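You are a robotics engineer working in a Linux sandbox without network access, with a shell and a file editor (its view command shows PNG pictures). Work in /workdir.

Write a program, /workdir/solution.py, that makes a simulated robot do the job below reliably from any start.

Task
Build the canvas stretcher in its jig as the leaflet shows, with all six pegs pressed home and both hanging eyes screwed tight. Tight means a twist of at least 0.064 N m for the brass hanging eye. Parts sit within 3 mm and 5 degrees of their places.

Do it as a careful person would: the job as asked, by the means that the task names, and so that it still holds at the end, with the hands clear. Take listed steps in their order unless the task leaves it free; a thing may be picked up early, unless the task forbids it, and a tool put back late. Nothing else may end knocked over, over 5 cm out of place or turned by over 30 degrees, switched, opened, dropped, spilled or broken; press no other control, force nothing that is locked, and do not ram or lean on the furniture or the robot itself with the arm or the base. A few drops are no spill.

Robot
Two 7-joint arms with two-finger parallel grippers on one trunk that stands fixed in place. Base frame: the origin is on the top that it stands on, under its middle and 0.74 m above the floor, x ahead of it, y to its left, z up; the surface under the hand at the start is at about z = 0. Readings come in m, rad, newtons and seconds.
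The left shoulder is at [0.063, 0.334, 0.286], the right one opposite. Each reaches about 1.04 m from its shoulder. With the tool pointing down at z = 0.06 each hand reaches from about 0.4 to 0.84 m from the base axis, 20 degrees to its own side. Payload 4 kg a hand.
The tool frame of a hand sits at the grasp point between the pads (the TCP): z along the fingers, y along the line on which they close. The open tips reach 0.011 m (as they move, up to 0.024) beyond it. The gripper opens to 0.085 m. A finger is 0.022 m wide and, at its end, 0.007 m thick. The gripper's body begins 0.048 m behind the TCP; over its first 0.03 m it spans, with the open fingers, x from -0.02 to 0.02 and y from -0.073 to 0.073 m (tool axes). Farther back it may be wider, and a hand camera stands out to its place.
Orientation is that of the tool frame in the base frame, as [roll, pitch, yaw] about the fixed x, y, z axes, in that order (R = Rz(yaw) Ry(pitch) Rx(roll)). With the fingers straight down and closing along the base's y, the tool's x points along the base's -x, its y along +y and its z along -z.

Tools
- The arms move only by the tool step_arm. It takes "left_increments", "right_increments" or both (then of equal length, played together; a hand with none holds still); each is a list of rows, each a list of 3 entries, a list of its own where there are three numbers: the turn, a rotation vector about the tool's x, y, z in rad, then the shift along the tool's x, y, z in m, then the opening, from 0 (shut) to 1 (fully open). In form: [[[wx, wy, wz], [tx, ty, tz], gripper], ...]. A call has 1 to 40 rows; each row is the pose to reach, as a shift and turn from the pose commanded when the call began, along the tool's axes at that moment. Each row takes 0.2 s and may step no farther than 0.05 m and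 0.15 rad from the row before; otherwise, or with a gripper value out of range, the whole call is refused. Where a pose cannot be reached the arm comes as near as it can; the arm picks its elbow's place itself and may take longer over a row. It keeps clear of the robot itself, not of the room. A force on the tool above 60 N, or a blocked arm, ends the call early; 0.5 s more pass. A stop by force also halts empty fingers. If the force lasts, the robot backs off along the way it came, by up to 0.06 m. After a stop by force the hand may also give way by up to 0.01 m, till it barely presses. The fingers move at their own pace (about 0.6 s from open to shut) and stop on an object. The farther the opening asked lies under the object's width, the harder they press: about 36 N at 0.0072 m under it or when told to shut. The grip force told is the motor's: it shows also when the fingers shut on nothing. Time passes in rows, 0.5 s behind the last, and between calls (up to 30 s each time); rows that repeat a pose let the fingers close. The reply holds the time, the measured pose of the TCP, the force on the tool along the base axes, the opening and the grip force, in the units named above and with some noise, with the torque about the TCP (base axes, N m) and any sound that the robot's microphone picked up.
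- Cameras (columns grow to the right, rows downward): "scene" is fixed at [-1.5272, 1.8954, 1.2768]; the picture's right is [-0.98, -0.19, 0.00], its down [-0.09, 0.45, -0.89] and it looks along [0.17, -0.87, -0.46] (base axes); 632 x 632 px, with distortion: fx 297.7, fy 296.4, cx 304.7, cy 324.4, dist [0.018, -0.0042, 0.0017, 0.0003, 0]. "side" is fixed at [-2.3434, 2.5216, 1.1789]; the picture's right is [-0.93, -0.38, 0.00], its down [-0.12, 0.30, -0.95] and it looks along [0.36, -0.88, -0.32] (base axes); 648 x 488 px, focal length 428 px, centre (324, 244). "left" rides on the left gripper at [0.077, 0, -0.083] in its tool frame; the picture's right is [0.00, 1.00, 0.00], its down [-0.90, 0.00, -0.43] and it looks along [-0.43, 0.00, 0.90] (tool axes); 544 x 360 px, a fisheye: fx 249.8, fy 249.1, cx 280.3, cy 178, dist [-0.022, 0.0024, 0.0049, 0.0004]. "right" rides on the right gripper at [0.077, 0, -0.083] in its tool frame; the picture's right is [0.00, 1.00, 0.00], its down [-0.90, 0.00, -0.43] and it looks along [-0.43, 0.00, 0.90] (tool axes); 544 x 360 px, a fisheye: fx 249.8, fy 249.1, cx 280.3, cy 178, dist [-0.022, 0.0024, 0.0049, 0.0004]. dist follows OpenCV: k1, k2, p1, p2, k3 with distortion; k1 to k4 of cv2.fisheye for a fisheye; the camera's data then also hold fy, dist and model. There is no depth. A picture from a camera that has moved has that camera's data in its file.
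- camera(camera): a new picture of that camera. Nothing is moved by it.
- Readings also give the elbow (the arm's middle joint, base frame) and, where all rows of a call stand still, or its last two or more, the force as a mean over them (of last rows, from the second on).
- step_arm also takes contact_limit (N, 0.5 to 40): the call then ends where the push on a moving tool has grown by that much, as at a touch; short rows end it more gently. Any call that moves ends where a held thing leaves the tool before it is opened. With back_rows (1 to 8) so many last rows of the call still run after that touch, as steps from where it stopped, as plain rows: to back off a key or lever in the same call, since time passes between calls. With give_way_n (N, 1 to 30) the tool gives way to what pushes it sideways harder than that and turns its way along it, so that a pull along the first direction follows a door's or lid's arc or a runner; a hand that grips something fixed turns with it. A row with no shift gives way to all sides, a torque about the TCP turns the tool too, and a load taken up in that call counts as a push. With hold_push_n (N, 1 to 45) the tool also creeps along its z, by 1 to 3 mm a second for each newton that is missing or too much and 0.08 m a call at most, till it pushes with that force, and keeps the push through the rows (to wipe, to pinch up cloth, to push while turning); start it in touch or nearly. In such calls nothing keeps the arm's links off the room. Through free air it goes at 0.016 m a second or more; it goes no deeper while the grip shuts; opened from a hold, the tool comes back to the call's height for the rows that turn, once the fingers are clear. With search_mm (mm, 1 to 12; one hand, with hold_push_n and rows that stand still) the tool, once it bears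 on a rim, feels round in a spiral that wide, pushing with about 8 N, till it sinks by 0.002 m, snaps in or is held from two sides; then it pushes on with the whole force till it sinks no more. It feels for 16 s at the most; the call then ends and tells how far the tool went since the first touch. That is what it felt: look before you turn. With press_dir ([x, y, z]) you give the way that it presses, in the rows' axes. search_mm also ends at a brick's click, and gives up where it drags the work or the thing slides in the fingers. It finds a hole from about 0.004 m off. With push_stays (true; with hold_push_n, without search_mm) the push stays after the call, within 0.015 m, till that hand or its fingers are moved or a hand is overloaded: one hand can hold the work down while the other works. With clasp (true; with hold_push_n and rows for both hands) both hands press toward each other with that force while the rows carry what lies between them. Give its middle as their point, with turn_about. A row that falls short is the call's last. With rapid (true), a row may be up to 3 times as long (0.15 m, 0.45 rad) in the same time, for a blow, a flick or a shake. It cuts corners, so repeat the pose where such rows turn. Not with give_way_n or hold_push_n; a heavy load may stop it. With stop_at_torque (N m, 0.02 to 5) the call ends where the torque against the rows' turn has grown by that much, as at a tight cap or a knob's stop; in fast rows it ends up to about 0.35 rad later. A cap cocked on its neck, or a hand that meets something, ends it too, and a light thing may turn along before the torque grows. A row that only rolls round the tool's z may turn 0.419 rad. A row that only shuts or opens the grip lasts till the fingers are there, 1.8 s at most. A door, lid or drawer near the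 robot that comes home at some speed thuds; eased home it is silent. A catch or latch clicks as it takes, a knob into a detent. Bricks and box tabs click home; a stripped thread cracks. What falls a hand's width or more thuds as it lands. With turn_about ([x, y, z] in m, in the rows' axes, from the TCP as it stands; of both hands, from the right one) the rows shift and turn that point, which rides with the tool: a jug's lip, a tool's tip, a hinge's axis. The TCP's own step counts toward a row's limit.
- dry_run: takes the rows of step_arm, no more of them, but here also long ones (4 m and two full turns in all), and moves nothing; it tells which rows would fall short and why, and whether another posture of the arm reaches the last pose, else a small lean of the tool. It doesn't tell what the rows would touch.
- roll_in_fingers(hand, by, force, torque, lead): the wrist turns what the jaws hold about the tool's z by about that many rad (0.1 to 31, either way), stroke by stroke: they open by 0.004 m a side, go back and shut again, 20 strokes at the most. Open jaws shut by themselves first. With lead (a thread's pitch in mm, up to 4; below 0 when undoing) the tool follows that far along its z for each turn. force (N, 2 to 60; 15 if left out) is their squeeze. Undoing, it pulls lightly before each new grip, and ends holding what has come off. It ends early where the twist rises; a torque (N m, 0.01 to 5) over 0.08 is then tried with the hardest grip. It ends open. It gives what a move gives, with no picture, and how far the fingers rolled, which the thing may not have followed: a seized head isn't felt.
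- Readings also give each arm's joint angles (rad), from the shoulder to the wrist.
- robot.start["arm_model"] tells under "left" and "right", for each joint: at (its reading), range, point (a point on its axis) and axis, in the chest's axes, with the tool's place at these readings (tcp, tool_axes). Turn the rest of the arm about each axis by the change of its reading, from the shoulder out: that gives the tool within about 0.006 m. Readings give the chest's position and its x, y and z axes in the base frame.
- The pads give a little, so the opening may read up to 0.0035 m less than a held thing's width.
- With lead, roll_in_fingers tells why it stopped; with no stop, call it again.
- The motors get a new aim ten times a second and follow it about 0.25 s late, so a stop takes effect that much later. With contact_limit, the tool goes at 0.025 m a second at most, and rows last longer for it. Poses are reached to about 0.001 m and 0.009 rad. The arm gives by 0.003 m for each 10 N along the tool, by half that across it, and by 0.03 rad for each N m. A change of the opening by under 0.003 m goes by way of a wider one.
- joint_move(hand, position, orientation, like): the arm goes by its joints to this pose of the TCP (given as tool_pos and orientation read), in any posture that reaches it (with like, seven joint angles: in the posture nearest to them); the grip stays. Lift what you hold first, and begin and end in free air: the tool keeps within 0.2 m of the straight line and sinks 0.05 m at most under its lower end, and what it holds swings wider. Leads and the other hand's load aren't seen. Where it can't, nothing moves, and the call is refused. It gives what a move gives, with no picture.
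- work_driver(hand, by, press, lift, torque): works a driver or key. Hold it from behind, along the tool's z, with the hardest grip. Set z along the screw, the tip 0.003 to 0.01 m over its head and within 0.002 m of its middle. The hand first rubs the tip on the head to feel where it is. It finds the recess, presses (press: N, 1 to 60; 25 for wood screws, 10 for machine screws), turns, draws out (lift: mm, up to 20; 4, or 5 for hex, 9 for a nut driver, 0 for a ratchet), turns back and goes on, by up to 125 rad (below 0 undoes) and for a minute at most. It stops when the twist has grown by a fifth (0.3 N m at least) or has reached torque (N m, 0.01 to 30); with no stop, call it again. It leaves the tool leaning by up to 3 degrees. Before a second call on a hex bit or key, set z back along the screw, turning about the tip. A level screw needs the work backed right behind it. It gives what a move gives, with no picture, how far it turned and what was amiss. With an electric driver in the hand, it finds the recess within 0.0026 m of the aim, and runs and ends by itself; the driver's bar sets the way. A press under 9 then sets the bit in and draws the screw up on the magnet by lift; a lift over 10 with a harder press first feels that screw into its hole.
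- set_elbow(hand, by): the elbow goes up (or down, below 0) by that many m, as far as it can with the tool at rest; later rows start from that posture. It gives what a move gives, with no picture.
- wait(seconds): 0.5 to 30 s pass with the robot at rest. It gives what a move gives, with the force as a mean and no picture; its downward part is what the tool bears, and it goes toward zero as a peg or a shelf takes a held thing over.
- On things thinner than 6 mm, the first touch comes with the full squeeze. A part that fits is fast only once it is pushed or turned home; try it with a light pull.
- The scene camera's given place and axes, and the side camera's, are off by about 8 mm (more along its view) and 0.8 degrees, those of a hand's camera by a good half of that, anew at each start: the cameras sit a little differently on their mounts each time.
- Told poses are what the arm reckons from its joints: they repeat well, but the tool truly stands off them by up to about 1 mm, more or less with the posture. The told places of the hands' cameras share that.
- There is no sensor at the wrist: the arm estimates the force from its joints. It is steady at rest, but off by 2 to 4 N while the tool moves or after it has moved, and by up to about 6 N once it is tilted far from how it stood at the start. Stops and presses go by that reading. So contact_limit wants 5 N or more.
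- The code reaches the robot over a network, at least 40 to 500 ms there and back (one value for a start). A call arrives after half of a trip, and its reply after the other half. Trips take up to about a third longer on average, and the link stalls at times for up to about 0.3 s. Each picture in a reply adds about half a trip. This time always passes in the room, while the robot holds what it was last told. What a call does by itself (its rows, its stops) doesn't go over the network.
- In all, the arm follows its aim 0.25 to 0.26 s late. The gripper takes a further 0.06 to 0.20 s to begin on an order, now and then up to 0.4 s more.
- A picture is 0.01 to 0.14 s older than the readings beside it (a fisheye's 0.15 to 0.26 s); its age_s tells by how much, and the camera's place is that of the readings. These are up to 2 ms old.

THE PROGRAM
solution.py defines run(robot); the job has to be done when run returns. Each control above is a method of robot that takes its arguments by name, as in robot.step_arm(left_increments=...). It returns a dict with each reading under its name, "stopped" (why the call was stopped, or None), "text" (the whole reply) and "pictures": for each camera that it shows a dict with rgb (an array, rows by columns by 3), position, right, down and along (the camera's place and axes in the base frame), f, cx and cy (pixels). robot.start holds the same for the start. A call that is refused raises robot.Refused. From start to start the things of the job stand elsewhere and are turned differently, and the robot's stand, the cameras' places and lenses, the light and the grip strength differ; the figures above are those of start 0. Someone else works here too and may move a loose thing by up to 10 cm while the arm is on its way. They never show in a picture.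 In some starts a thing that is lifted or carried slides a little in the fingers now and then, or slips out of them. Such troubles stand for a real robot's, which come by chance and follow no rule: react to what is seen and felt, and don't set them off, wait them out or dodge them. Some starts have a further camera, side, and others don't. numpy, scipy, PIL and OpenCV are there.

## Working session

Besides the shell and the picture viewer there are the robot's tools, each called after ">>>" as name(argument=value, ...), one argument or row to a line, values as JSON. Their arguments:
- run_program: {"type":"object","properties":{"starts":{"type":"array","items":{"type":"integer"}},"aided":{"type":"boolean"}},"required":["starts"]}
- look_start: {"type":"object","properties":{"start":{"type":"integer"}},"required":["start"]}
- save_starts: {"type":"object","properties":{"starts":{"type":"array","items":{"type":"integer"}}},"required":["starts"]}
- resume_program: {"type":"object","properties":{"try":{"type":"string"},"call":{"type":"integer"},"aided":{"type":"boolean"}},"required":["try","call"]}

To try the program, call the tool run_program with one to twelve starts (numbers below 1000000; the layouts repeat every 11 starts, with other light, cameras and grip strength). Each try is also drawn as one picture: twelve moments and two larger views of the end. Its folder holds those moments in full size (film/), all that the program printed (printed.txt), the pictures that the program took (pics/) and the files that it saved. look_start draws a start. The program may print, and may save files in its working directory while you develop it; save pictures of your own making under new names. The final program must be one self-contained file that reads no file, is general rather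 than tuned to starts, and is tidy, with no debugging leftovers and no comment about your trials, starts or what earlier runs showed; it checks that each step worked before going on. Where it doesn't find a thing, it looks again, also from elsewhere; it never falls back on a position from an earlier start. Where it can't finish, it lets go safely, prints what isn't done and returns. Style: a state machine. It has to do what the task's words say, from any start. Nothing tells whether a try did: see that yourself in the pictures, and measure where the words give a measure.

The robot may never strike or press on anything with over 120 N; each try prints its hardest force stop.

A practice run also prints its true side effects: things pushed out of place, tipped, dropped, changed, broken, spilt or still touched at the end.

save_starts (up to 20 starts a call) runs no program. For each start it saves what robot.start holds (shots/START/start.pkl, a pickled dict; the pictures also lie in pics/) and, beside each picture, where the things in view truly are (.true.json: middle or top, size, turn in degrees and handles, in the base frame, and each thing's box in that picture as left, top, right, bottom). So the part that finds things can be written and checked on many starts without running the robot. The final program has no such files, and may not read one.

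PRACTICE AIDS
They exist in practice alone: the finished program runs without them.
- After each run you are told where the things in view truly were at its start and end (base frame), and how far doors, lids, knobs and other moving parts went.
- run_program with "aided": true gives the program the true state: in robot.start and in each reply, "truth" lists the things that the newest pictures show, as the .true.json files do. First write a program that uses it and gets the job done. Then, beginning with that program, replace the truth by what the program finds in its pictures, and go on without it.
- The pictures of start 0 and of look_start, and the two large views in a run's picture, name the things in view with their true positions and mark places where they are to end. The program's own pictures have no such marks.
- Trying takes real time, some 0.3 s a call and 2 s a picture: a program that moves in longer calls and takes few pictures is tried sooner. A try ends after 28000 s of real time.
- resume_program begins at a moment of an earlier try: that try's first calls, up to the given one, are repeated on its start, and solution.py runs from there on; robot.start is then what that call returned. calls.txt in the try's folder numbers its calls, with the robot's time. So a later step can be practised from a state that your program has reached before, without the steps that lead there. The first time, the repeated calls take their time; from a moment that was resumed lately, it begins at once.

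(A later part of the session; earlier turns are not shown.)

```bash
cd /workdir; cat dev/s5_finders.py dev/s6_scene.py
```

```text
# ------------------------------------------------------------------------------------- finding things

CELL = 0.003
BENCH = ((-0.03, -0.69), (0.75, 0.58))
HALF_TURN = np.arange(-90, 90, 2) * DEG


def springs(millimetres, degrees, anchor=np.eye(4)):
    """What holds a fit to its start: how far it may well shift along and turn about the axes of
    the anchor, which is a frame in the thing's own axes."""
    axes, origin = anchor[:3, :3].T, anchor[:3, 3]
    to_anchor = np.block([[axes, -axes @ np.cross(np.eye(3), origin)], [np.zeros((3, 3)), axes]])
    return to_anchor * 2.5 / np.r_[np.multiply(millimetres, 0.001), np.multiply(degrees, DEG)][:, None]


FREE = springs((80, 80, 80), (45, 45, 45))
LYING = springs((80, 80, 80), (1.5, 45, 45))
ON_BENCH = springs((80, 80, 0.8), (0.15, 0.15, 45))
NUDGED = springs((4, 4, 5), (0.1, 0.1, 0.7))


def mosaic(views, material, height, covered=(), unseen=0.0):
    """The bench from above: from -0.5 to 0.5, how well the views agree that the material is at this height."""
    points = floor_points(*BENCH, height, CELL)
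    total = weights = 0
    for view in views:
        weight = view.sample(view.free, points) * ramp(unit(view.eye - points)[..., 2], 0.45, 0.9) ** 2
        total, weights = total + weight * (view.sample(view.maps[material], points) - 0.5), weights + weight
    shares = (total + 0.002 * unseen) / (weights + 0.002)
    for box in covered:
        shares[box.distance(points) < 0.003] = -0.5
    return np.float32(shares)


def peaks(scores, spacing, least, count):
    """The cells of the highest local maxima."""
    cells, kept = np.argwhere((scores == maximum_filter(scores, spacing)) & (scores > least)), []
    for cell in cells[np.argsort(-scores[tuple(cells.T)])]:
        if len(kept) < count and all(np.abs(cell - other).max() > spacing / 2 for other in kept):
            kept.append(cell)
    return kept


def rough_places(shares, kind, yaws, count, least=0.45):
    """Where the kind's pattern fits the mosaic best: level poses on the bench."""
    reach = int(np.linalg.norm(np.abs(kind.pattern)[:, :4].reshape(-1, 2, 2).max(2), axis=1).max() / CELL) + 1
    around = floor_points([-reach * CELL] * 2, [(reach + 0.5) * CELL] * 2, 0, CELL)
    scores = []
    for yaw in yaws:
        x, y, _ = (around @ turn(yaw * Z)[:3, :3]).transpose(2, 0, 1)
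        patches = [(ramp(np.minimum.reduce([x - x0, x1 - x, y - y0, y1 - y]), -CELL / 2, CELL / 2), weight)
                   for x0, x1, y0, y1, weight in kind.pattern]
        kernel = sum(weight * patch / patch.sum() for patch, weight in patches)
        scores.append(cv2.filter2D(shares, -1, np.float32(kernel), borderType=cv2.BORDER_REPLICATE))
    turns = np.argmax(scores, 0)
    return [level(*(BENCH[0] + CELL * cell), 0, yaws[turns[tuple(cell)]])
            for cell in peaks(np.max(scores, 0), 9, least, count)]


def improve(pose, start, slopes, misses, stiffness):
    """One least squares step of the pose; the springs hold it to the start pose."""
    back = inverse(pose) @ start
    slopes = np.vstack([*slopes, stiffness])
    misses = np.concatenate([*misses, stiffness @ np.r_[back[:3, 3], rotvec_of(back[:3, :3])]])
    step = np.linalg.lstsq(slopes, misses, rcond=None)[0]
    step /= max(1, np.linalg.norm(step[:3]) / 0.005, np.linalg.norm(step[3:]) / 0.25)
    return pose @ frame(step[:3]) @ turn(step[3:])


def edge_misses(view, outline, pose, shade, reach, boxes):
    """For the edge samples that the view shows: their index, how many pixels off the picture has
    the edge, the slopes of that, and how clear the edge is."""
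    points, outward = outline[:, :3].copy(), outline[:, 3:6]
    sight = unit(apply(inverse(pose), view.eye) - points)
    points[:, 2] -= outline[:, 6] * ((sight * outward).sum(1) > 0)
    index = np.flatnonzero((sight[:, 2] > 0.35) & view.shows(apply(pose, points + 0.002 * outward), boxes)
                           & view.shows(apply(pose, points - 0.002 * outward)))
    if not len(index):
        return index, np.zeros(0), np.zeros((0, 6)), np.zeros(0)
    points, outward = points[index], outward[index]
    pixels, slopes = view.slopes(pose, points)
    tangent = unit(np.einsum("ni,nij->nj", np.cross(Z, outward), slopes[:, :3]))
    normal = tangent[:, ::-1] * [1, -1]
    scale = np.einsum("ni,nij,nj->n", outward, slopes[:, :3], normal)
    normal *= np.sign(scale)[:, None]
    span = max(2.0, reach * np.median(np.abs(scale)))
    steps = np.arange(-np.ceil(span) - 1, np.ceil(span) + 1.1, 0.25)
    across = np.float32(pixels[:, None] + steps[:, None] * normal[:, None])
    profile = gaussian_filter1d(cv2.remap(view.maps[shade], across[..., 0], across[..., 1], cv2.INTER_LINEAR), 3, 1)
    fall, steps = profile[:, :-8] - profile[:, 8:], steps[4:-4]
    best = (fall * np.exp(-0.5 * (steps / span) ** 2)).argmax(1)
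    near = np.maximum(fall - 0.6 * fall[np.arange(len(fall)), best, None], 0) * (np.abs(steps - steps[best, None]) < 1.6)
    misses = near @ steps / (near.sum(1) + 1e-9)
    return index, misses, np.einsum("nij,nj->ni", slopes, normal), ramp(fall[np.arange(len(fall)), best], 0.02, 0.12)


def fit_edges(views, outline, start, stiffness, shade="bright", reach=0.006, boxes=()):
    """The pose near the start at which the outline lies on the edges in the views, and for each
    sample the share of the views showing it that agree (NaN if none shows it)."""
    pose = start
    for reach in reach * np.array([1, 1, 0.7, 0.5, 0.3, 0.2, 0.2]):
        found = [edge_misses(view, outline, pose, shade, reach, boxes) for view in views]
        index, misses, slopes, clear = (np.concatenate(column) for column in zip(*found))
        weights = np.sqrt(clear / (1 + (misses / max(0.6, 500 * reach)) ** 2))
        pose = improve(pose, start, [slopes * weights[:, None]], [misses * weights], stiffness)
    agree = np.bincount(index, (np.abs(misses) < 1.2) & (clear > 0.3), len(outline))
    shown = np.bincount(index, minlength=len(outline))
    return pose, np.where(shown, agree / np.maximum(shown, 1), np.nan)


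def fit_thing(views, kind, start, stiffness=FREE, least_shown=0.5, **options):
    """The thing as fitted to the views; its quality is the share of its outline that they confirm."""
    shade = "green" if kind is JIG else "bright"
    pose, agreement = fit_edges(views, kind.outline, start, stiffness, shade, **options)
    return Thing(kind, pose, np.nansum(agreement) / max(np.isfinite(agreement).sum(), least_shown * len(agreement)))


def best_of(things, least):
    best = max(things, key=lambda thing: thing.quality, default=None)
    return best if best and best.quality >= least else None


def find_leaflet(views):
    """The middle of the leaflet's lower edge, x toward the wall."""
    places = rough_places(mosaic(views, "paper", 0.003), LEAFLET, np.arange(-20, 21, 2) * DEG, 1, 0.5)
    return places[0] if places else None


def find_jig(views, last_seen=None, boxes=()):
    places = rough_places(mosaic(views, "plate", PLATE_TOP), JIG, HALF_TURN, 4, 0.15)
    fits = [fit_thing(views, JIG, pose, ON_BENCH, reach=0.008) for pose in places]
    if last_seen:
        fits.append(fit_thing(views, JIG, last_seen.pose, ON_BENCH, boxes=boxes))
    return best_of(fits, 0.5)


def find_peg_board(views, covered):
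    places = rough_places(mosaic(views, "wood", 0.026, covered), PEG_BOARD, HALF_TURN, 2)
    return best_of([fit_thing(views, PEG_BOARD, pose @ turn(half * Z), ON_BENCH) for pose in places for half in (0, np.pi)], 0.6)


def overlap(a, b):
    spine = apply(a.pose, grid(np.linspace(-0.4, 0.4, 9) * a.kind.size[0], [0], [BAR_HEIGHT / 2]))
    return (b.boxes[0].distance(spine) < 0.004).mean() > 0.4


def find_bars(views, covered, kinds, height):
    """The bars of these kinds that lie about on something of this height, the best fitted first."""
    shares = mosaic(views, "wood", height + 0.012, covered)
    bars = []
    for kind in kinds:
        for pose in rough_places(shares, kind, HALF_TURN, 12):
            rough = Thing(kind, raised(pose, height))
            if not any(bar.quality > 0.93 and overlap(rough, bar) for bar in bars):
                bars.append(fit_thing(views, kind, rough.pose, LYING, least_shown=0.8))
    found = []
    for bar in sorted(bars, key=lambda bar: -bar.quality):
        if bar.quality > 0.65 and not any(overlap(bar, other) for other in found):
            found.append(bar)
    return found


def window(view, point, reach):
    """The pixels (rows by columns by 2) of the picture within reach of the point."""
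    half = int(reach * view.focal[0] / np.linalg.norm(point - view.eye)) + 3
    steps = np.arange(-half, half + 1)
    return np.float32(np.dstack(np.meshgrid(steps, steps)) + np.round(view.project(point)))


def crop(image, pixels):
    return cv2.remap(image, pixels[..., 0], pixels[..., 1], cv2.INTER_NEAREST)


def silhouette(view, balls, pixels):
    """How many pixels outside the image of the balls each pixel lies, and which ball is nearest."""
    centres = view.project(balls[:, :3]).astype(np.float32)
    radii = balls[:, 3] * view.focal[0] / np.linalg.norm(balls[:, :3] - view.eye, axis=1)
    outside = np.hypot(pixels[..., :1] - centres[:, 0], pixels[..., 1:] - centres[:, 1]) - np.float32(radii)
    return outside.min(-1), outside.argmin(-1)


def contrast(outside, scale, weights=1.0):
    """Weights that compare a silhouette with a band round it; scale is in pixels per metre."""
    inside = ramp(outside, 0.5, -0.5) * weights
    band = ramp(outside, 1, 2) * (outside < 2 + 0.003 * scale) * weights
    return np.float32(inside / (inside.sum() + 1) - band / (band.sum() + 1))


def resting_attitudes(kind):
    """Ways in which a small part may stand or lie, each with its middle at the origin."""
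    if kind is PEG:
        tilts = [(0, 1, 360), (180, 1, 360), (45, 8, 360), (88, 18, 360)]
    else:
        tilts = [(0, 6, 180), (92, 24, 360)]
    return [turn(yaw * Z) @ turn(tilt * DEG * X) @ frame(-kind.size[2] / 2 * Z)
            for tilt, count, span in tilts for yaw in np.arange(count) * span * DEG / count]


def rough_parts(views, kind, spot, reach, count):
    """The poses near the spot at which the part's silhouette suits the views best."""
    across = np.arange(-reach, reach + 1e-6, 0.002)
    places = grid(spot[0] + across, spot[1] + across, np.arange(0.004, 0.056, 0.0025))
    attitudes = resting_attitudes(kind)
    scores = np.zeros((len(attitudes), len(places)))
    for view in views:
        small = window(view, spot, kind.size[2] / 2 + 0.006)
        large = window(view, spot, kind.size[2] / 2 + reach + 0.035)
        shares = crop(view.maps[kind.material], large)
        lookup = np.float32(view.project(places) - view.project(spot) + len(large) // 2).reshape(len(across), -1, 2)
        for score, attitude in zip(scores, attitudes):
            outside, _ = silhouette(view, Thing(kind, moved(attitude, spot)).balls, small)
            response = cv2.filter2D(shares, -1, contrast(outside, view.focal[0] / np.linalg.norm(spot - view.eye)))
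            score += cv2.remap(response, lookup[..., 0], lookup[..., 1], cv2.INTER_LINEAR).ravel()
    return [moved(attitudes[i], places[scores[i].argmax()]) for i in np.argsort(-scores.max(1))[:count]]


def silhouette_misses(view, part, blur, boxes):
    """Slopes and misses of the pixels along the part's outline, and how well the view confirms it."""
    balls, pixels = part.balls, window(view, part.centre, part.kind.size[2] / 2 + 0.008)
    fronts = balls[:, :3] + balls[:, 3:] * unit(view.eye - balls[:, :3])
    shown = np.flatnonzero(~view.hidden(fronts, boxes))
    if len(shown) < len(balls) / 4:
        return np.zeros((0, 6)), np.zeros(0), np.nan
    outside, nearest = silhouette(view, balls[shown], pixels)
    nearest = shown[nearest]
    depths = np.linalg.norm(fronts - view.eye, axis=1)[nearest, None]
    usable = crop(view.free, pixels) * ~view.hidden(view.eye + depths * view.rays(pixels), boxes)
    shares = crop(view.maps[part.kind.material], pixels)
    quality = (contrast(outside, view.focal[0] / depths.mean(), usable) * shares).sum()
    rim = (np.abs(outside) < 3 * blur) & (usable > 0)
    centres, slopes = view.slopes(part.pose, part.kind.balls[:, :3])
    expected = 1 / (1 + np.exp(1.7 * outside[rim] / blur))
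    misses = cv2.GaussianBlur(shares, (0, 0), 0.8 * blur)[rim] - expected
    trust = np.where(misses > 0, 1 / np.sqrt(1 + (misses / 0.4) ** 2), 1)
    swell = trust * 1.7 / blur * expected * (1 - expected)
    slopes = swell[:, None] * np.einsum("nij,nj->ni", slopes[nearest[rim]], unit(pixels[rim] - centres[nearest[rim]]))
    both = np.c_[slopes, trust * misses]
    both -= np.outer(swell, swell @ both) / (swell @ swell + 1e-9)     # a fatter or thinner image tells nothing
    return both[:, :6], both[:, 6], quality if usable[outside < 0].mean() > 0.3 else np.nan


def fit_part(views, kind, start, stiffness=FREE, boxes=()):
    """The small part as fitted to the views; its quality is how well it stands out in them."""
    pose, covers = start, [view.in_front_of(Thing(kind, start).centre, 0.025, boxes) for view in views]
    for blur in (2, 2, 1.4, 1.4, 1, 1, 1, 1):
        slopes, misses, qualities = zip(*[silhouette_misses(view, Thing(kind, pose), blur, cover)
                                          for view, cover in zip(views, covers)])
        pose = improve(pose, start, slopes, misses, stiffness)
    return Thing(kind, pose, np.nansum(qualities) / max(np.isfinite(qualities).sum(), min(2, len(views))))


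def find_part(views, kind, spot, boxes, reach=0.012):
    """The part of this kind near the spot, from the four views that show it nearest."""
    views = [view for view in views if view.shows(spot[None] + 0.008 * Z, boxes)[0]]
    views = sorted(views, key=lambda view: np.linalg.norm(view.eye - spot) / unit(view.eye - spot)[2])[:4]
    if len(views) < 2:
        return None
    return best_of([fit_part(views, kind, pose, boxes=boxes) for pose in rough_parts(views, kind, spot, reach, 3)], 0.0)


def part_spots(views, kind, covered, count):
    """Places where something has the colour of this kind of part."""
    heights = np.array([0.006, 0.018, 0.03, 0.042])
    layers = np.array([cv2.GaussianBlur(mosaic(views, kind.material, height, covered, -0.5), (0, 0), kind.size[0] / 3 / CELL)
                       for height in heights]) + 0.5
    return [np.r_[BENCH[0] + CELL * cell, heights[layers[:, cell[0], cell[1]].argmax()]]
            for cell in peaks(layers.max(0), 9, 0.12, count)]


# ------------------------------------------------------------------------------------- the scene

LEAFLET_LEAN, LEAFLET_HALF_WIDTH = 30.5 * DEG, 0.22
SHANK = {PEG: 0.016, EYE: 0.013}        # how deep a part's tip is in its hole at the end
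SET_IN = {PEG: 0.008, EYE: 0.008}       # how deep it goes in without force

SURE = 0.55                             # the quality from which a fitted small part is believed

# The places of the parts in the jig's axes, in the leaflet's order.
SEATS = ([Thing(LONG_BAR, level(x, 0, PLATE_TOP, np.pi / 2)) for x in (-SPAN_X, SPAN_X)]
         + [Thing(SHORT_BAR, level(0, y, PLATE_TOP)) for y in (SPAN_Y, -SPAN_Y)]
         + [Thing(BRACE, level(0, 0, PLATE_TOP))]
         + [Thing(PEG, level(x, y, FRAME_TOP - SHANK[PEG])) for y in (SPAN_Y, 0, -SPAN_Y) for x in (-SPAN_X, SPAN_X)]
         + [Thing(EYE, level(0, y, FRAME_TOP - SHANK[EYE])) for y in (SPAN_Y, -SPAN_Y)])
BAR_SEATS, HOLES = SEATS[:5], SEATS[5:]


class Scene:
    """What is known of the bench: the room, the jig with what sits in it, and the loose things."""

    def __init__(self):
        self.leaflet = self.jig = self.board = None
        self.loose = []
        self.hints = []         # what may be a small part, but did not show well
        self.filled = {}        # seat -> the thing in it, in the jig's axes
        self.done = set()       # seats whose bar lies home, whose peg is pressed or whose eye is tight

    def place(self, seat):
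        return seat.carried(self.jig.pose)

    def free_seats(self, kind):
        return [seat for seat in SEATS if seat.kind is kind and seat not in self.filled]

    def room(self):
        """The leaning leaflet, the shelf above it and the wall behind it."""
        if self.leaflet is None:
            return []
        front = self.leaflet[0, 3]
        return [slab(self.leaflet @ turn(LEAFLET_LEAN * Y), (0, 0.2), (-LEAFLET_HALF_WIDTH, LEAFLET_HALF_WIDTH), (0, 0.31)),
                slab(np.eye(4), (front - 0.015, 1), (-2, 2), (0.62, 0.7)),
                slab(np.eye(4), (front + 0.21, 1), (-2, 2), (0, 1))]

    def leaflet_cover(self):
        """The part of the bench that the leaflet takes up or hides."""
        return [slab(self.leaflet, (0, 0.3), (-LEAFLET_HALF_WIDTH, LEAFLET_HALF_WIDTH), (0, 0.3))]

    def boxes(self, *without):
        """Everything that is in the way, but for these things or seats."""
        things = [thing for thing in (self.jig, self.board, *self.loose) if thing and thing not in without]
        things += [thing.carried(self.jig.pose) for seat, thing in self.filled.items() if seat not in without]
        return self.room() + [box for thing in things for box in thing.boxes]

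    def fill(self, seat, thing):
        self.filled[seat] = thing.carried(inverse(self.jig.pose))

    def empty(self, seat):
        self.filled.pop(seat, None)
        self.done.discard(seat)

    def forget(self, thing):
        self.loose, self.hints = ([other for other in things if other is not thing] for things in (self.loose, self.hints))

    def floor_under(self, points):
        """The height of the bench, the peg board or the jig under each of the points."""
        boxes = [box for thing in (self.jig, self.board) if thing for box in thing.boxes]
        return np.max([(box.distance(points * [1, 1, 0] + 0.003 * Z) < 0) * box.corners()[:, 2].max() for box in boxes], 0)

    def settled(self, views, part):
        """The small part fitted again at the height at which it rests on what is under it."""
        balls, upright = part.balls, inverse(part.pose) @ frame(part.centre)
        gap = (balls[:, 2] - balls[:, 3] - self.floor_under(balls[:, :3])).min()
        if not -0.002 < gap < 0.0045:
            return part
        fit = fit_part(views, part.kind, raised(part.pose, -gap), springs((5, 5, 0.05), (0.1, 0.1, 5), upright), self.boxes())
        return Thing(part.kind, fit.pose, part.quality)

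    def seen_again(self, view, thing, listed):
        """The loose thing as a view from just above shows it, or as it was known if that view is poor."""
        boxes, upright = self.boxes(listed), inverse(thing.pose) @ frame(thing.centre)
        if thing.kind in SHANK:
            seen = fit_part([view], thing.kind, thing.pose, springs((2.5, 2.5, 0.4), (0.1, 0.1, 6), upright), boxes)
        else:
            seen = fit_thing([view], thing.kind, thing.pose, springs((8, 8, 1), (0.3, 0.3, 3), upright), 0.2, boxes=boxes)
        if np.linalg.norm(seen.centre - thing.centre) > 0.008 or seen.quality < 0.45:
            raise Surprise(f"the {thing.kind.name} is no longer where it was")
        return seen if seen.quality > 0.72 else thing

    def bar_in(self, views, seat):
        """The bar that the views show lying home in the seat, or None."""
        place = self.place(seat)
        above = [box for other in BAR_SEATS if other in self.filled and seat.kind is LONG_BAR and other.kind is not LONG_BAR
                 for box in self.place(other).boxes]
        heads = [box for hole in HOLES if hole in self.filled for box in self.place(hole).boxes]
        bar = fit_thing(views, seat.kind, place.pose, LYING, 0.25, reach=0.004, boxes=above + heads)
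        off = np.abs(bar.boxes[0].corners() - place.boxes[0].corners()).max()
        return bar if bar.quality > 0.55 and off < 0.0045 else None

    def part_in(self, views, hole):
        """The peg or eye that the views show standing in the hole, or None."""
        place, boxes = self.place(hole), self.boxes(hole)
        starts = [place.pose @ level(0, 0, 0.002, yaw) for yaw in ([0] if hole.kind is PEG else np.arange(0, 180, 30) * DEG)]
        upright = springs((5, 5, 10), (3, 3, 60))
        part = best_of([fit_part(views, hole.kind, start, upright, boxes) for start in starts], 0.5)
        if part is None:
            return None
        *aside, proud = apply(inverse(place.pose), apply(part.pose, SHANK[hole.kind] * Z)) - SHANK[hole.kind] * Z
        return part if np.hypot(*aside) < 0.005 and -0.004 < proud < 0.013 and part.pose[2, 2] > 0.95 else None

    def note_leaflet(self, views):
        leaflet = find_leaflet(views)
        if leaflet is not None:
            self.leaflet = leaflet

    def read(self, views):
        """Finds everything anew in the views of a survey."""
        self.note_leaflet(views)
        if self.leaflet is None:
            raise Surprise("the leaflet is not to be seen")
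        jig = find_jig(views, self.jig, [] if self.jig is None else self.boxes(self.jig, *self.loose))
        if jig is None:
            raise Surprise("the jig is not to be seen")
        self.jig, self.loose, self.hints = jig, [], []
        self.board = find_peg_board(views, self.leaflet_cover())
        self.read_seats(views)
        self.read_bars(views)
        for kind in (PEG, EYE):
            needed = len(self.free_seats(kind))
            for rank, part in enumerate(self.loose_parts(views, kind) if needed else ()):
                (self.loose if part.quality > (SURE if rank < needed else 0.85) else self.hints).append(part)

    def read_seats(self, views):
        for seat in BAR_SEATS[::-1]:
            if self.bar_in(views, seat):
                self.filled[seat] = seat
                self.done.add(seat)
            elif not any(hole in self.done for hole in HOLES):
                self.empty(seat)
        for hole in HOLES if all(seat in self.filled for seat in BAR_SEATS) else ():
            part = self.part_in(views, hole)
            if part:
                self.fill(hole, part)
            elif hole not in self.done:
                self.empty(hole)

    def read_bars(self, views):
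        """Finds the loose bars on the bench, and any that are still missing on the jig or the frame."""
        seated = [self.place(seat) for seat in BAR_SEATS if seat in self.filled]
        covered = self.leaflet_cover() + [thing.boxes[0] for thing in (self.board, *seated) if thing]
        for height in (0.004, PLATE_TOP + 0.004, FRAME_TOP - 0.003):
            missing = [kind for kind in (LONG_BAR, SHORT_BAR, BRACE)
                       if len(self.free_seats(kind)) > sum(bar.kind is kind for bar in self.loose)]
            bars = find_bars(views, covered, missing, height)
            self.loose += [bar for bar in bars if not any(overlap(bar, other) for other in self.loose + seated)]

    def loose_parts(self, views, kind):
        """What looks like a part of this kind and sits in no hole, the best fitted first."""
        boxes, parts = self.boxes(*[thing for thing in self.loose if thing.kind is kind]), []
        taken = [self.place(seat).centre for seat in self.filled if seat.kind is kind]
        for spot in part_spots(views, kind, self.leaflet_cover(), 12):
            part = find_part(views, kind, spot, boxes)
            if part and part.quality > 0.35 and all(np.linalg.norm(part.centre - other) > 0.014 for other in taken):
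                parts.append(part)
                taken.append(part.centre)
        return sorted(parts, key=lambda part: -part.quality)

    def follow(self, views, covers=()):
        """Takes up small shifts of the jig and the peg board that the views show."""
        for thing in filter(None, (self.jig, self.board)):
            boxes = self.boxes(thing) + list(covers)
            outline = apply(thing.pose, thing.kind.outline[:, :3])
            near = [view.shows(outline, boxes) & (unit(view.eye - outline)[:, 2] > 0.5) for view in views]
            if np.any(near, 0).mean() > 0.2:
                fit = fit_thing(views, thing.kind, thing.pose, NUDGED, 0.1, boxes=boxes)
                if fit.quality < 0.45:
                    raise Surprise(f"the {thing.kind.name} is no longer where it was")
                thing.pose = level(*fit.pose[:2, 3], 0, heading(fit.pose[:3, 0]))

    def hole_in(self, view, hole, covers=()):
        """Where this very view shows the mouth of the hole; if it shows too little of the bar, the jig tells."""
        seat = min(BAR_SEATS[2:], key=lambda seat: distance(seat.pose, hole.pose))
        bar = fit_thing([view], seat.kind, self.place(seat).pose, springs((3, 3, 1), (0.2, 0.2, 1)), 0.12,
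                        reach=0.005, boxes=self.boxes(self.jig, *BAR_SEATS) + list(covers))
        jig_pose = bar.pose @ inverse(seat.pose) if bar.quality > 0.5 else self.jig.pose
        return apply(jig_pose, [*hole.pose[:2, 3], FRAME_TOP])
```

```bash
cd /workdir; cat dev/s1_geometry.py dev/s3_camera.py dev/s4_shapes.py
```

```text
"""Builds the canvas stretcher in its jig: long bars, short bars, brace, six pegs, two hanging eyes.

The job is a state machine (class Job, at the end). It rests on three layers: a model of the arms
that plans clear paths, hand cameras that calibrate themselves, and finders that fit the shapes of
the parts to the pictures. Lengths are in metres, angles in radians, poses are 4 x 4 matrices.
"""
import contextlib
import itertools
from dataclasses import dataclass, field

import cv2
import numpy as np
from scipy.ndimage import gaussian_filter1d, maximum_filter
from scipy.optimize import least_squares
from scipy.spatial.transform import Rotation

# ------------------------------------------------------------------------------------- geometry

X, Y, Z = np.eye(3)
DEG = np.pi / 180


def unit(v):
    v = np.asarray(v, float)
    return v / (np.linalg.norm(v, axis=-1, keepdims=True) + 1e-12)


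def frame(origin=(0, 0, 0), axes=np.eye(3)):
    pose = np.eye(4)
    pose[:3, :3], pose[:3, 3] = axes, origin
    return pose


def turn(rotvec):
    return frame(axes=Rotation.from_rotvec(rotvec).as_matrix())


def level(x, y, z, yaw=0.0):
    return frame((x, y, z)) @ turn(yaw * Z)


def along(origin, z_axis, y_hint):
    """The frame at origin with this z axis, and its y axis as near to the hint as it can be."""
    z = unit(z_axis)
    x = unit(np.cross(y_hint, z))
    return frame(origin, np.array([x, np.cross(z, x), z]).T)


def inverse(pose):
    return frame(-pose[:3, :3].T @ pose[:3, 3], pose[:3, :3].T)


def apply(pose, points):
    return np.asarray(points, float) @ pose[:3, :3].T + pose[:3, 3]


def moved(pose, offset):
    """The pose shifted along the base axes."""
    return frame(offset) @ pose


def raised(poses, height):
    return moved(poses, height * Z)


def rotvec_of(axes):
    return Rotation.from_matrix(axes).as_rotvec()


def between(a, b, t):
    """The pose at the share t of the straight way from a to b."""
    step = inverse(a) @ b
    return a @ frame(t * step[:3, 3]) @ turn(t * rotvec_of(step[:3, :3]))


def distance(a, b):
    return float(np.linalg.norm(a[:3, 3] - b[:3, 3]))


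def swing_between(a, b):
    return float(np.linalg.norm(rotvec_of(a[:3, :3].T @ b[:3, :3])))


def angle(u, v):
    return float(np.arccos(np.clip(unit(u) @ unit(v), -1, 1)))


def heading(direction):
    return float(np.arctan2(direction[1], direction[0]))


def compass(yaw):
    return np.array([np.cos(yaw), np.sin(yaw), 0.0])


def grid(*values):
    return np.array(list(itertools.product(*values)), float)


@dataclass(eq=False)
class Box:
    pose: np.ndarray
    half: tuple

    def distance(self, points):
        """Signed distance of the points from the box."""
        out = np.abs((points - self.pose[:3, 3]) @ self.pose[:3, :3]) - self.half
        return np.linalg.norm(np.maximum(out, 0), axis=-1) + np.minimum(out.max(-1), 0)

    def hides(self, eye, points, margin=-0.001):
        """Which of the sight lines from the eye to the points pass through the box, grown by the margin."""
        start, half = (eye - self.pose[:3, 3]) @ self.pose[:3, :3], np.array(self.half) + margin
        way = (points - eye) @ self.pose[:3, :3] + 1e-12
        low, high = (-half - start) / way, (half - start) / way
        enter, leave = np.minimum(low, high).max(-1), np.maximum(low, high).min(-1)
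        return (enter < leave) & (enter < 1) & (leave > 0)

    def corners(self):
        return apply(self.pose, grid(*[(-h, h) for h in self.half]))


def slab(pose, xs, ys, zs):
    """The box that spans these ranges in the axes of the pose."""
    spans = np.array([xs, ys, zs], float)
    return Box(pose @ frame(spans.mean(1)), np.abs(spans[:, 1] - spans[:, 0]) / 2)


class Trouble(Exception):
    """A step did not work; the state machine gets the hand clear and decides what comes next."""


class NoWay(Trouble):
    """The working arm has no posture or no path for a move."""


class Surprise(Trouble):
    """The bench is not as it was known, so it has to be surveyed again."""



# ------------------------------------------------------------------------------------- pictures

MOUNT = along((0.077, 0, -0.083), (-0.43, 0, 0.903), Y) @ turn(np.pi / 2 * Z)
LENS_FIELD = 59 * DEG
BENCH_TINT = (-0.06, 0.13)


def ramp(values, low, high):
    return np.clip((values - low) / (high - low), 0, 1)


def viewpoint(target, reach, yaw, slant):
    """The tool pose whose camera looks at the target from this far, slanted from straight down."""
    attitude = turn(yaw * Z) @ turn((25.5 * DEG - slant) * Y) @ turn(np.pi * Y)
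    camera = attitude @ MOUNT
    return moved(attitude, target - reach * camera[:3, 2] - camera[:3, 3])


def colour_cast(tints):
    """The tint that grey has in a camera's pictures, told by the green bench top."""
    green = tints[:, 1] - 3 * tints[:, 0]
    bench = np.median(tints[green > np.percentile(green, 85)], 0)
    for _ in range(5):
        bench = np.median(tints[np.linalg.norm(tints - bench, axis=1) < 0.05], 0)
    return bench - np.float32(BENCH_TINT)


def disc(width):
    return cv2.getStructuringElement(cv2.MORPH_ELLIPSE, (width, width))


def matte(rgb, rough):
    """A rough mask made true to the picture: a pixel on its rim is a mix of the colours on both sides."""
    core = cv2.morphologyEx(np.float32(rough > 0.5), cv2.MORPH_OPEN, disc(3))
    near = cv2.dilate(core, disc(7))
    inner, outer = (cv2.GaussianBlur(rgb * weights[..., None], (13, 13), 1.3)
                    / (cv2.GaussianBlur(weights, (13, 13), 1.3)[..., None] + 1e-12)
                    for weights in (cv2.GaussianBlur(core, (7, 7), 1.3) ** 6, 1 - near))
    share = ((rgb - outer) * (inner - outer)).sum(-1) / (((inner - outer) ** 2).sum(-1) + 1)
    redder = np.log((rgb[..., 0] + 8) / (rgb[..., 1] + 8) * (outer[..., 1] + 8) / (outer[..., 0] + 8))
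    return np.maximum(near * np.clip(share, 0, ramp(redder, 0.02, 0.15)), cv2.erode(core, disc(5)))


def material_maps(rgb, light, tints):
    """How much each pixel looks like each material. Tints are log(red / green), log(green / blue)."""
    red, yellow = tints[..., 0], tints[..., 1]
    peg = ramp(np.minimum(red - 0.6 * yellow - 0.11, red - 0.2), -0.04, 0.04)
    glare = ramp(light, 5.45, 5.53)
    grey = ramp(np.hypot(red, yellow - 0.02), 0.11, 0.06)
    gold = cv2.GaussianBlur(yellow + 0.3 * red, (0, 0), 0.6)
    thin_gold = cv2.morphologyEx(gold, cv2.MORPH_TOPHAT, disc(13))
    return {"wood": np.maximum(ramp(np.minimum(red + 0.02, yellow - 0.16), -0.02, 0.03) * (1 - peg), glare),
            "plate": grey * (1 - glare), "paper": ramp(red - yellow, -0.13, -0.07) * ramp(light, 4.3, 4.7),
            "bright": np.exp(light - 5), "green": -5 * red, "peg": matte(np.float32(rgb), peg),
            "brass": ramp(thin_gold, 0.04, 0.24) * (1 - cv2.dilate(peg, np.ones((3, 3))))}


class View:
    """One picture of a hand's fisheye camera, with the place that it was taken from."""

    def __init__(self, picture, arm, blockers):
        """blockers: balls (x, y, z, radius in the base frame) that stand for the robot's body."""
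        self.rgb, self.arm, self.tool, self.gap = picture["rgb"], arm, arm.pose, arm.gap
        self.focal, self.middle = np.array([picture["f"], picture["fy"]]), np.array([picture["cx"], picture["cy"]])
        self.lens = np.r_[picture["dist"][::-1], 1]
        self.correct(arm.camera_fix)
        self.free = self.free_pixels(blockers)
        logs = np.log(cv2.GaussianBlur(self.rgb.astype(np.float32), (0, 0), 0.6) + 8)
        self.light = logs[..., :2].mean(2)
        if arm.cast is None:
            arm.cast = colour_cast(-np.diff(logs)[self.free > 0])
        self.maps = material_maps(self.rgb, self.light, -np.diff(logs) - arm.cast)

    def correct(self, fix):
        self.pose = self.tool @ MOUNT @ frame(fix[:3]) @ turn(fix[3:])
        self.eye = self.pose[:3, 3]

    def project(self, points):
        local = (points - self.eye) @ self.pose[:3, :3]
        aside = np.hypot(local[..., 0], local[..., 1]) + 1e-12
        off_axis = np.minimum(np.arctan2(aside, local[..., 2]), 1.5)
        spread = off_axis * np.polyval(self.lens, off_axis ** 2) / aside
        return local[..., :2] * spread[..., None] * self.focal + self.middle

    def rays(self, pixels):
        flat = (pixels - self.middle) / self.focal
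        spread = off_axis = np.linalg.norm(flat, axis=-1, keepdims=True) + 1e-12
        for _ in range(6):
            off_axis = spread / np.polyval(self.lens, np.minimum(off_axis, 1.5) ** 2)
        return np.concatenate([flat * np.sin(off_axis) / spread, np.cos(off_axis)], -1) @ self.pose[:3, :3].T

    def sample(self, image, points):
        """The image's values at these points, which come as an array of rows by columns by 3."""
        pixels = self.project(points).astype(np.float32)
        return cv2.remap(image, pixels[..., 0], pixels[..., 1], cv2.INTER_LINEAR)

    def slopes(self, pose, points):
        """Pixels of points that are given in the pose's axes, and how a small shift and turn of the pose moves them."""
        nudges = np.concatenate([np.broadcast_to(np.eye(3), (len(points), 3, 3)), np.cross(np.eye(3), points[:, None])], 1)
        pixels = self.project(apply(pose, points))
        return pixels, (self.project(apply(pose, points[:, None] + 1e-5 * nudges)) - pixels[:, None]) / 1e-5

    def shows(self, points, boxes=()):
        """Which of the points are in the picture, with neither the robot nor a box in front of them."""
        return (self.sample(self.free, points[None])[0] > 0.99) & ~self.hidden(points, boxes)

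    def hidden(self, points, boxes):
        return np.any([np.zeros(points.shape[:-1], bool)] + [box.hides(self.eye, points) for box in boxes], 0)

    def in_front_of(self, point, reach, boxes):
        """Those of the boxes that may hide something within reach of the point."""
        return [box for box in boxes if box.hides(self.eye, point, reach)]

    def free_pixels(self, blockers):
        """1 where the picture shows the room, 0 where it shows the robot or the lens's rim."""
        free = np.zeros(self.rgb.shape[:2], np.uint8)
        cv2.circle(free, np.int32(self.middle), int(LENS_FIELD * self.focal[0]), 1, -1)
        tip = tip_reach(self.gap)
        for side in (-1, 1):
            inner = side * self.gap / 2
            links = [slab(self.tool, (-0.0115, 0.0115), (inner, inner + side * 0.009), (tip - 0.04, tip)),
                     slab(self.tool, (-0.014, 0.014), (inner + side * 0.004, inner + side * 0.015), (tip - 0.05, tip - 0.012)),
                     slab(self.tool, (-0.02, 0.02), (inner - side * 0.002, side * 0.07), (tip - 0.075, tip - 0.04)),
                     slab(self.tool, (-0.03, 0.03), (0, side * 0.07), (-0.08, -0.06))]
            for link in links:
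                cv2.fillConvexPoly(free, cv2.convexHull(np.int32(self.project(link.corners()))), 0)
        rim = np.array([compass(yaw) for yaw in np.arange(0, 360, 30) * DEG])
        for *centre, radius in blockers:
            away = centre - self.eye
            if angle(away, self.pose[:3, 2]) < LENS_FIELD + np.arcsin(min(1, radius / np.linalg.norm(away))):
                outline = apply(along(centre, away, self.pose[:3, 0] + 1e-3), radius * rim)
                cv2.fillConvexPoly(free, cv2.convexHull(np.int32(self.project(outline))), 0)
        return cv2.erode(free, np.ones((5, 5)), borderValue=0).astype(np.float32)


def floor_points(low, high, height, cell):
    """A level grid of points; its rows run along x, its columns along y."""
    xs, ys = np.meshgrid(np.arange(low[0], high[0], cell), np.arange(low[1], high[1], cell), indexing="ij")
    return np.dstack([xs, ys, np.full_like(xs, height)])


def track_texture(views):
    """Spots on the bench that three or more of the views show: their pixels in each view, or NaN."""
    spots = np.array([view.eye - view.pose[:3, 2] * view.eye[2] / view.pose[2, 2] for view in views])
    points = floor_points(spots.min(0) - 0.12, spots.max(0) + 0.12, 0.006, 0.001)
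    maps, masks = [], []
    for view in views:
        light = view.sample(view.light, points)
        detail = cv2.GaussianBlur(light, (0, 0), 0.8) - cv2.GaussianBlur(light, (0, 0), 8)
        maps.append(np.uint8(np.clip(128 + 300 * detail, 0, 255)))
        usable = (view.sample(view.free, points) > 0.99) & (unit(view.eye - points)[..., 2] > 0.6)
        masks.append(cv2.erode(np.uint8(usable), np.ones((19, 19)), borderValue=0))
    tracks, flow = [], dict(winSize=(15, 15), maxLevel=2)
    for first, mask in zip(maps, masks):
        corners = cv2.goodFeaturesToTrack(first, 200, 0.01, 12, mask=mask, blockSize=7)
        if corners is None:
            continue
        pixels = []
        for view, other, usable in zip(views, maps, masks):
            there = cv2.calcOpticalFlowPyrLK(first, other, corners, None, **flow)[0]
            back = cv2.calcOpticalFlowPyrLK(other, first, there, None, **flow)[0]
            cells = there[:, 0, ::-1]
            good = usable[tuple(np.clip(np.int32(cells), 0, np.array(usable.shape) - 1).T)] > 0
            good &= np.linalg.norm(back - corners, axis=2)[:, 0] < 0.5
            found = view.project(points[0, 0] + 0.001 * cells @ np.eye(3)[:2])
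            pixels.append(np.where(good[:, None], found, np.nan))
        tracks.append(pixels)
    tracks = np.concatenate(tracks, 1) if tracks else np.zeros((len(views), 0, 2))
    return tracks[:, np.isfinite(tracks[..., 0]).sum(0) >= 3]


def meeting_points(eyes, rays, weights):
    """For each column of rays (views by points by 3), the point that is nearest to them all."""
    across = (np.eye(3) - rays[..., None] * rays[..., None, :]) * weights[..., None, None]
    pull = np.einsum("vnij,vj->ni", across, eyes)
    return np.linalg.solve(across.sum(0) + 1e-9 * np.eye(3), pull[..., None])[..., 0]


def calibrate(views, fix):
    """How the camera truly sits on its mount: the shift and turn that make the views agree with
    each other and with the bench top at z = 0. None if they show too little to tell."""
    for first_scale in (3, 1):
        tracks = track_texture(views)
        weights = seen = np.isfinite(tracks[..., 0]) * 1.0
        if len(seen[0]) < 60:
            return None
        local = [view.rays(np.nan_to_num(pixels)) @ view.pose[:3, :3] for view, pixels in zip(views, tracks)]

        def misses(fix):
            for view in views:
                view.correct(fix)
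            eyes = np.array([view.eye for view in views])
            rays = np.array([ray @ view.pose[:3, :3].T for view, ray in zip(views, local)])
            points = meeting_points(eyes, rays, weights)
            return (unit(points - eyes[:, None]) - rays) * views[0].focal[0], points[:, 2]

        def residuals(fix):
            errors, heights = misses(fix)
            return np.r_[(errors * np.sqrt(weights)[..., None]).ravel(), 150 * heights * on_bench, fix * 100]

        on_bench = 0
        for scale in (first_scale, 1, 0.7, 0.5, 0.5):
            fix = least_squares(residuals, fix, x_scale=0.001, max_nfev=4).x
            errors, heights = misses(fix)
            weights = seen / (1 + (errors ** 2).sum(-1) / scale ** 2) ** 2
            agreed = weights.sum(0) > 1.8
            if agreed.sum() < 40:
                return None
            lowest = heights[agreed & (heights < np.percentile(heights[agreed], 20) + 0.003)]
            on_bench = agreed & (np.abs(heights - np.median(lowest)) < 0.002) & (first_scale == 1)
    return fix


# ------------------------------------------------------------------------------------- the parts

BAR_HEIGHT, PLATE_TOP, FENCE_TOP = 0.018, 0.017, 0.025
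FRAME_TOP = PLATE_TOP + BAR_HEIGHT
SPAN_X, SPAN_Y = 0.0985, 0.1365
HOLE_RADIUS, PILOT_RADIUS = 0.005, 0.002


def edge(start, end, height, drop=0.0):
    """Samples of a level edge whose face lies on its left: rows of point, outward direction, and
    how far the wall below the edge drops if that wall has the face's colour."""
    start, end = np.array([*start, height]), np.array([*end, height])
    count = int(np.linalg.norm(end - start) / 0.009) + 2
    shares = (np.arange(count) + 1) / (count + 1)
    return np.c_[start + np.outer(shares, end - start), np.tile([*np.cross(unit(end - start), Z), drop], (count, 1))]


def rectangle(xs, ys, height, drop=0.0):
    corners = [(xs[0], ys[0]), (xs[1], ys[0]), (xs[1], ys[1]), (xs[0], ys[1])]
    return np.vstack([edge(corners[i - 1], corners[i], height, drop) for i in range(4)])


def rim(x, y, height, radius):
    ring = np.array([compass(yaw) for yaw in np.arange(0, 360, 22.5) * DEG])
    return np.c_[[x, y, height] + radius * ring, -ring, np.zeros(len(ring))]


def framed(xs, ys, band):
    """A pattern for the coarse search: the material inside the rectangle, none in a band round it."""
    before, after = np.array([-band, -0.003]), np.array([0.003, band])
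    return [(*xs, *ys, 1.0), (*(xs[0] + before), *ys, -0.15), (*(xs[1] + after), *ys, -0.15),
            (*xs, *(ys[0] + before), -0.3), (*xs, *(ys[1] + after), -0.3)]


@dataclass(eq=False)
class Kind:
    """The shape of a thing in its own axes."""
    name: str
    material: str
    solids: list = field(default_factory=list)      # x, y and z ranges of the boxes that hold it
    pattern: list = None                            # x range, y range and weight of patches, from above
    outline: np.ndarray = None                      # samples of its edges
    balls: np.ndarray = None                        # balls that fill it; a small part's tip is its origin
    hold: float = 0.0                               # how far from its tip a small part is gripped
    width: float = 0.0                              # its width between the jaws

    @property
    def size(self):
        return np.ptp(self.solids[0], axis=1)


def bar_kind(name, length, width, holes, notches=()):
    x, y = length / 2, width / 2
    stops = [-x, *notches, x]
    heights = itertools.cycle([BAR_HEIGHT / 2, BAR_HEIGHT] if notches else [BAR_HEIGHT])
    spans = list(zip(stops, stops[1:], heights))
    edges = [edge((a, -y), (b, -y), z) for a, b, z in spans] + [edge((b, y), (a, y), z) for a, b, z in spans]
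    edges += [edge((x, -y), (x, y), spans[0][2]), edge((-x, y), (-x, -y), spans[0][2])]
    edges += [rim(at, 0, spans[0][2], radius) for at, radius in holes]
    balls = grid(np.linspace(0.008 - x, x - 0.008, 14), (0.008 - y, y - 0.008), [BAR_HEIGHT / 2], [0.011])
    return Kind(name, "wood", [((-x, x), (-y, y), (0, BAR_HEIGHT))], framed((-x, x), (-y, y), 0.012),
                np.vstack(edges), balls, width=width)


def jig_kind():
    fences = [((0.1153, 0.1288), (0.104, 0.1669)), ((0.06, 0.1288), (0.1534, 0.1669)), ((0.07, 0.0817), (0.0706, 0.095))]
    drop = FENCE_TOP - PLATE_TOP
    corner = [(0.1288, 0.104), (0.1153, 0.104), (0.1153, 0.1534), (0.06, 0.1534), (0.06, 0.1669)]
    quarter = np.vstack([rectangle(*fences[2], FENCE_TOP, drop)]
                        + [edge(b, a, FENCE_TOP, drop) for a, b in zip(corner, corner[1:])])
    signs = grid((-1, 1), (-1, 1))
    solids = [((-0.132, 0.132), (-0.17, 0.17), (0, PLATE_TOP))]
    solids += [(sx * np.array(xs), sy * np.array(ys), (0, FENCE_TOP)) for sx, sy in signs for xs, ys in fences]
    pattern = [(*sorted(xs), *sorted(ys), -0.04) for xs, ys, _ in solids[1:]]
    pattern += [(*patch[:4], patch[4] if patch[4] > 0 else patch[4] / 2) for patch in framed(*solids[0][:2], 0.018)]
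    return Kind("jig", "plate", solids, pattern, np.vstack([quarter * [sx, sy, 1, sx, sy, 1, 1] for sx, sy in signs]))


def peg_board_kind():
    block, top = ((-0.11, 0.11), (-0.05, 0.05)), 0.026
    holes = [rim(x, y, top, 0.0025 if x > 0.05 else 0.0055) for x in (-0.085, -0.035, 0.015, 0.085) for y in (-0.025, 0.025)]
    return Kind("peg board", "wood", [(*block, (0, top)), ((-0.12, 0.14), (-0.06, 0.19), (0, 0.006))],
                framed(*block, 0.015), np.vstack([rectangle(*block, top), *holes]))


def ring_of_balls(radius, height, ball, count):
    return [(*(radius * compass(yaw))[:2], height, ball) for yaw in np.arange(count) * 2 * np.pi / count]


def peg_kind():
    balls = [(0, 0, z, 0.00475) for z in np.arange(0.006, 0.018, 0.0028)] + ring_of_balls(0.0018, 0.0022, 0.0022, 6)
    for z, ball in ((0.018, 0.002), (0.0208, 0.003), (0.0237, 0.003), (0.0265, 0.002)):
        balls += ring_of_balls(0.008 - ball, z, ball, 14)
    return Kind("peg", "peg", [((-0.008, 0.008), (-0.008, 0.008), (0, 0.0285))],
                balls=np.array(balls + [(0, 0, 0.0223, 0.0062)]), hold=0.0223, width=0.016)


def eye_kind():
    balls = [(0, 0, z, 0.0018) for z in np.arange(0.0018, 0.017, 0.0018)] + ring_of_balls(0.0035, 0.0145, 0.0015, 10)
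    balls += [(x, 0, 0.027 + y, r) for x, y, _, r in ring_of_balls(0.0093, 0, 0.0017, 32)]
    return Kind("eye", "brass", [((-0.011, 0.011), (-0.003, 0.003), (0, 0.038))],
                balls=np.array(balls), hold=0.027, width=0.022)


END_HOLES = [(-SPAN_X, HOLE_RADIUS), (SPAN_X, HOLE_RADIUS)]
LONG_BAR = bar_kind("long bar", 0.305, 0.032, [(x, HOLE_RADIUS) for x in (-SPAN_Y, 0, SPAN_Y)], (-0.1205, -0.012, 0.012, 0.1205))
SHORT_BAR = bar_kind("short bar", 0.229, 0.032, END_HOLES + [(0, PILOT_RADIUS)])
BRACE = bar_kind("brace", 0.229, 0.024, END_HOLES)
JIG, PEG_BOARD, PEG, EYE = jig_kind(), peg_board_kind(), peg_kind(), eye_kind()
LEAFLET = Kind("leaflet", "paper", pattern=[(0, 0.018, -0.21, 0.21, 1), (-0.025, 0, -0.24, 0.24, -1),
                                            (0, 0.009, -0.24, -0.21, -0.1), (0, 0.009, 0.21, 0.24, -0.1)])


@dataclass(eq=False)
class Thing:
    kind: Kind
    pose: np.ndarray
    quality: float = 1.0

    @property
    def boxes(self):
        return [slab(self.pose, *spans) for spans in self.kind.solids]

    @property
    def centre(self):
        return apply(self.pose, np.mean(self.kind.solids[0], 1))

    @property
    def balls(self):
        return np.c_[apply(self.pose, self.kind.balls[:, :3]), self.kind.balls[:, 3]]

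    @property
    def bottom(self):
        return (self.balls @ [0, 0, 1, -1]).min()

    def carried(self, pose):
        """The thing in the base frame, if its own pose is given in the axes of this pose."""
        return Thing(self.kind, pose @ self.pose, self.quality)
```

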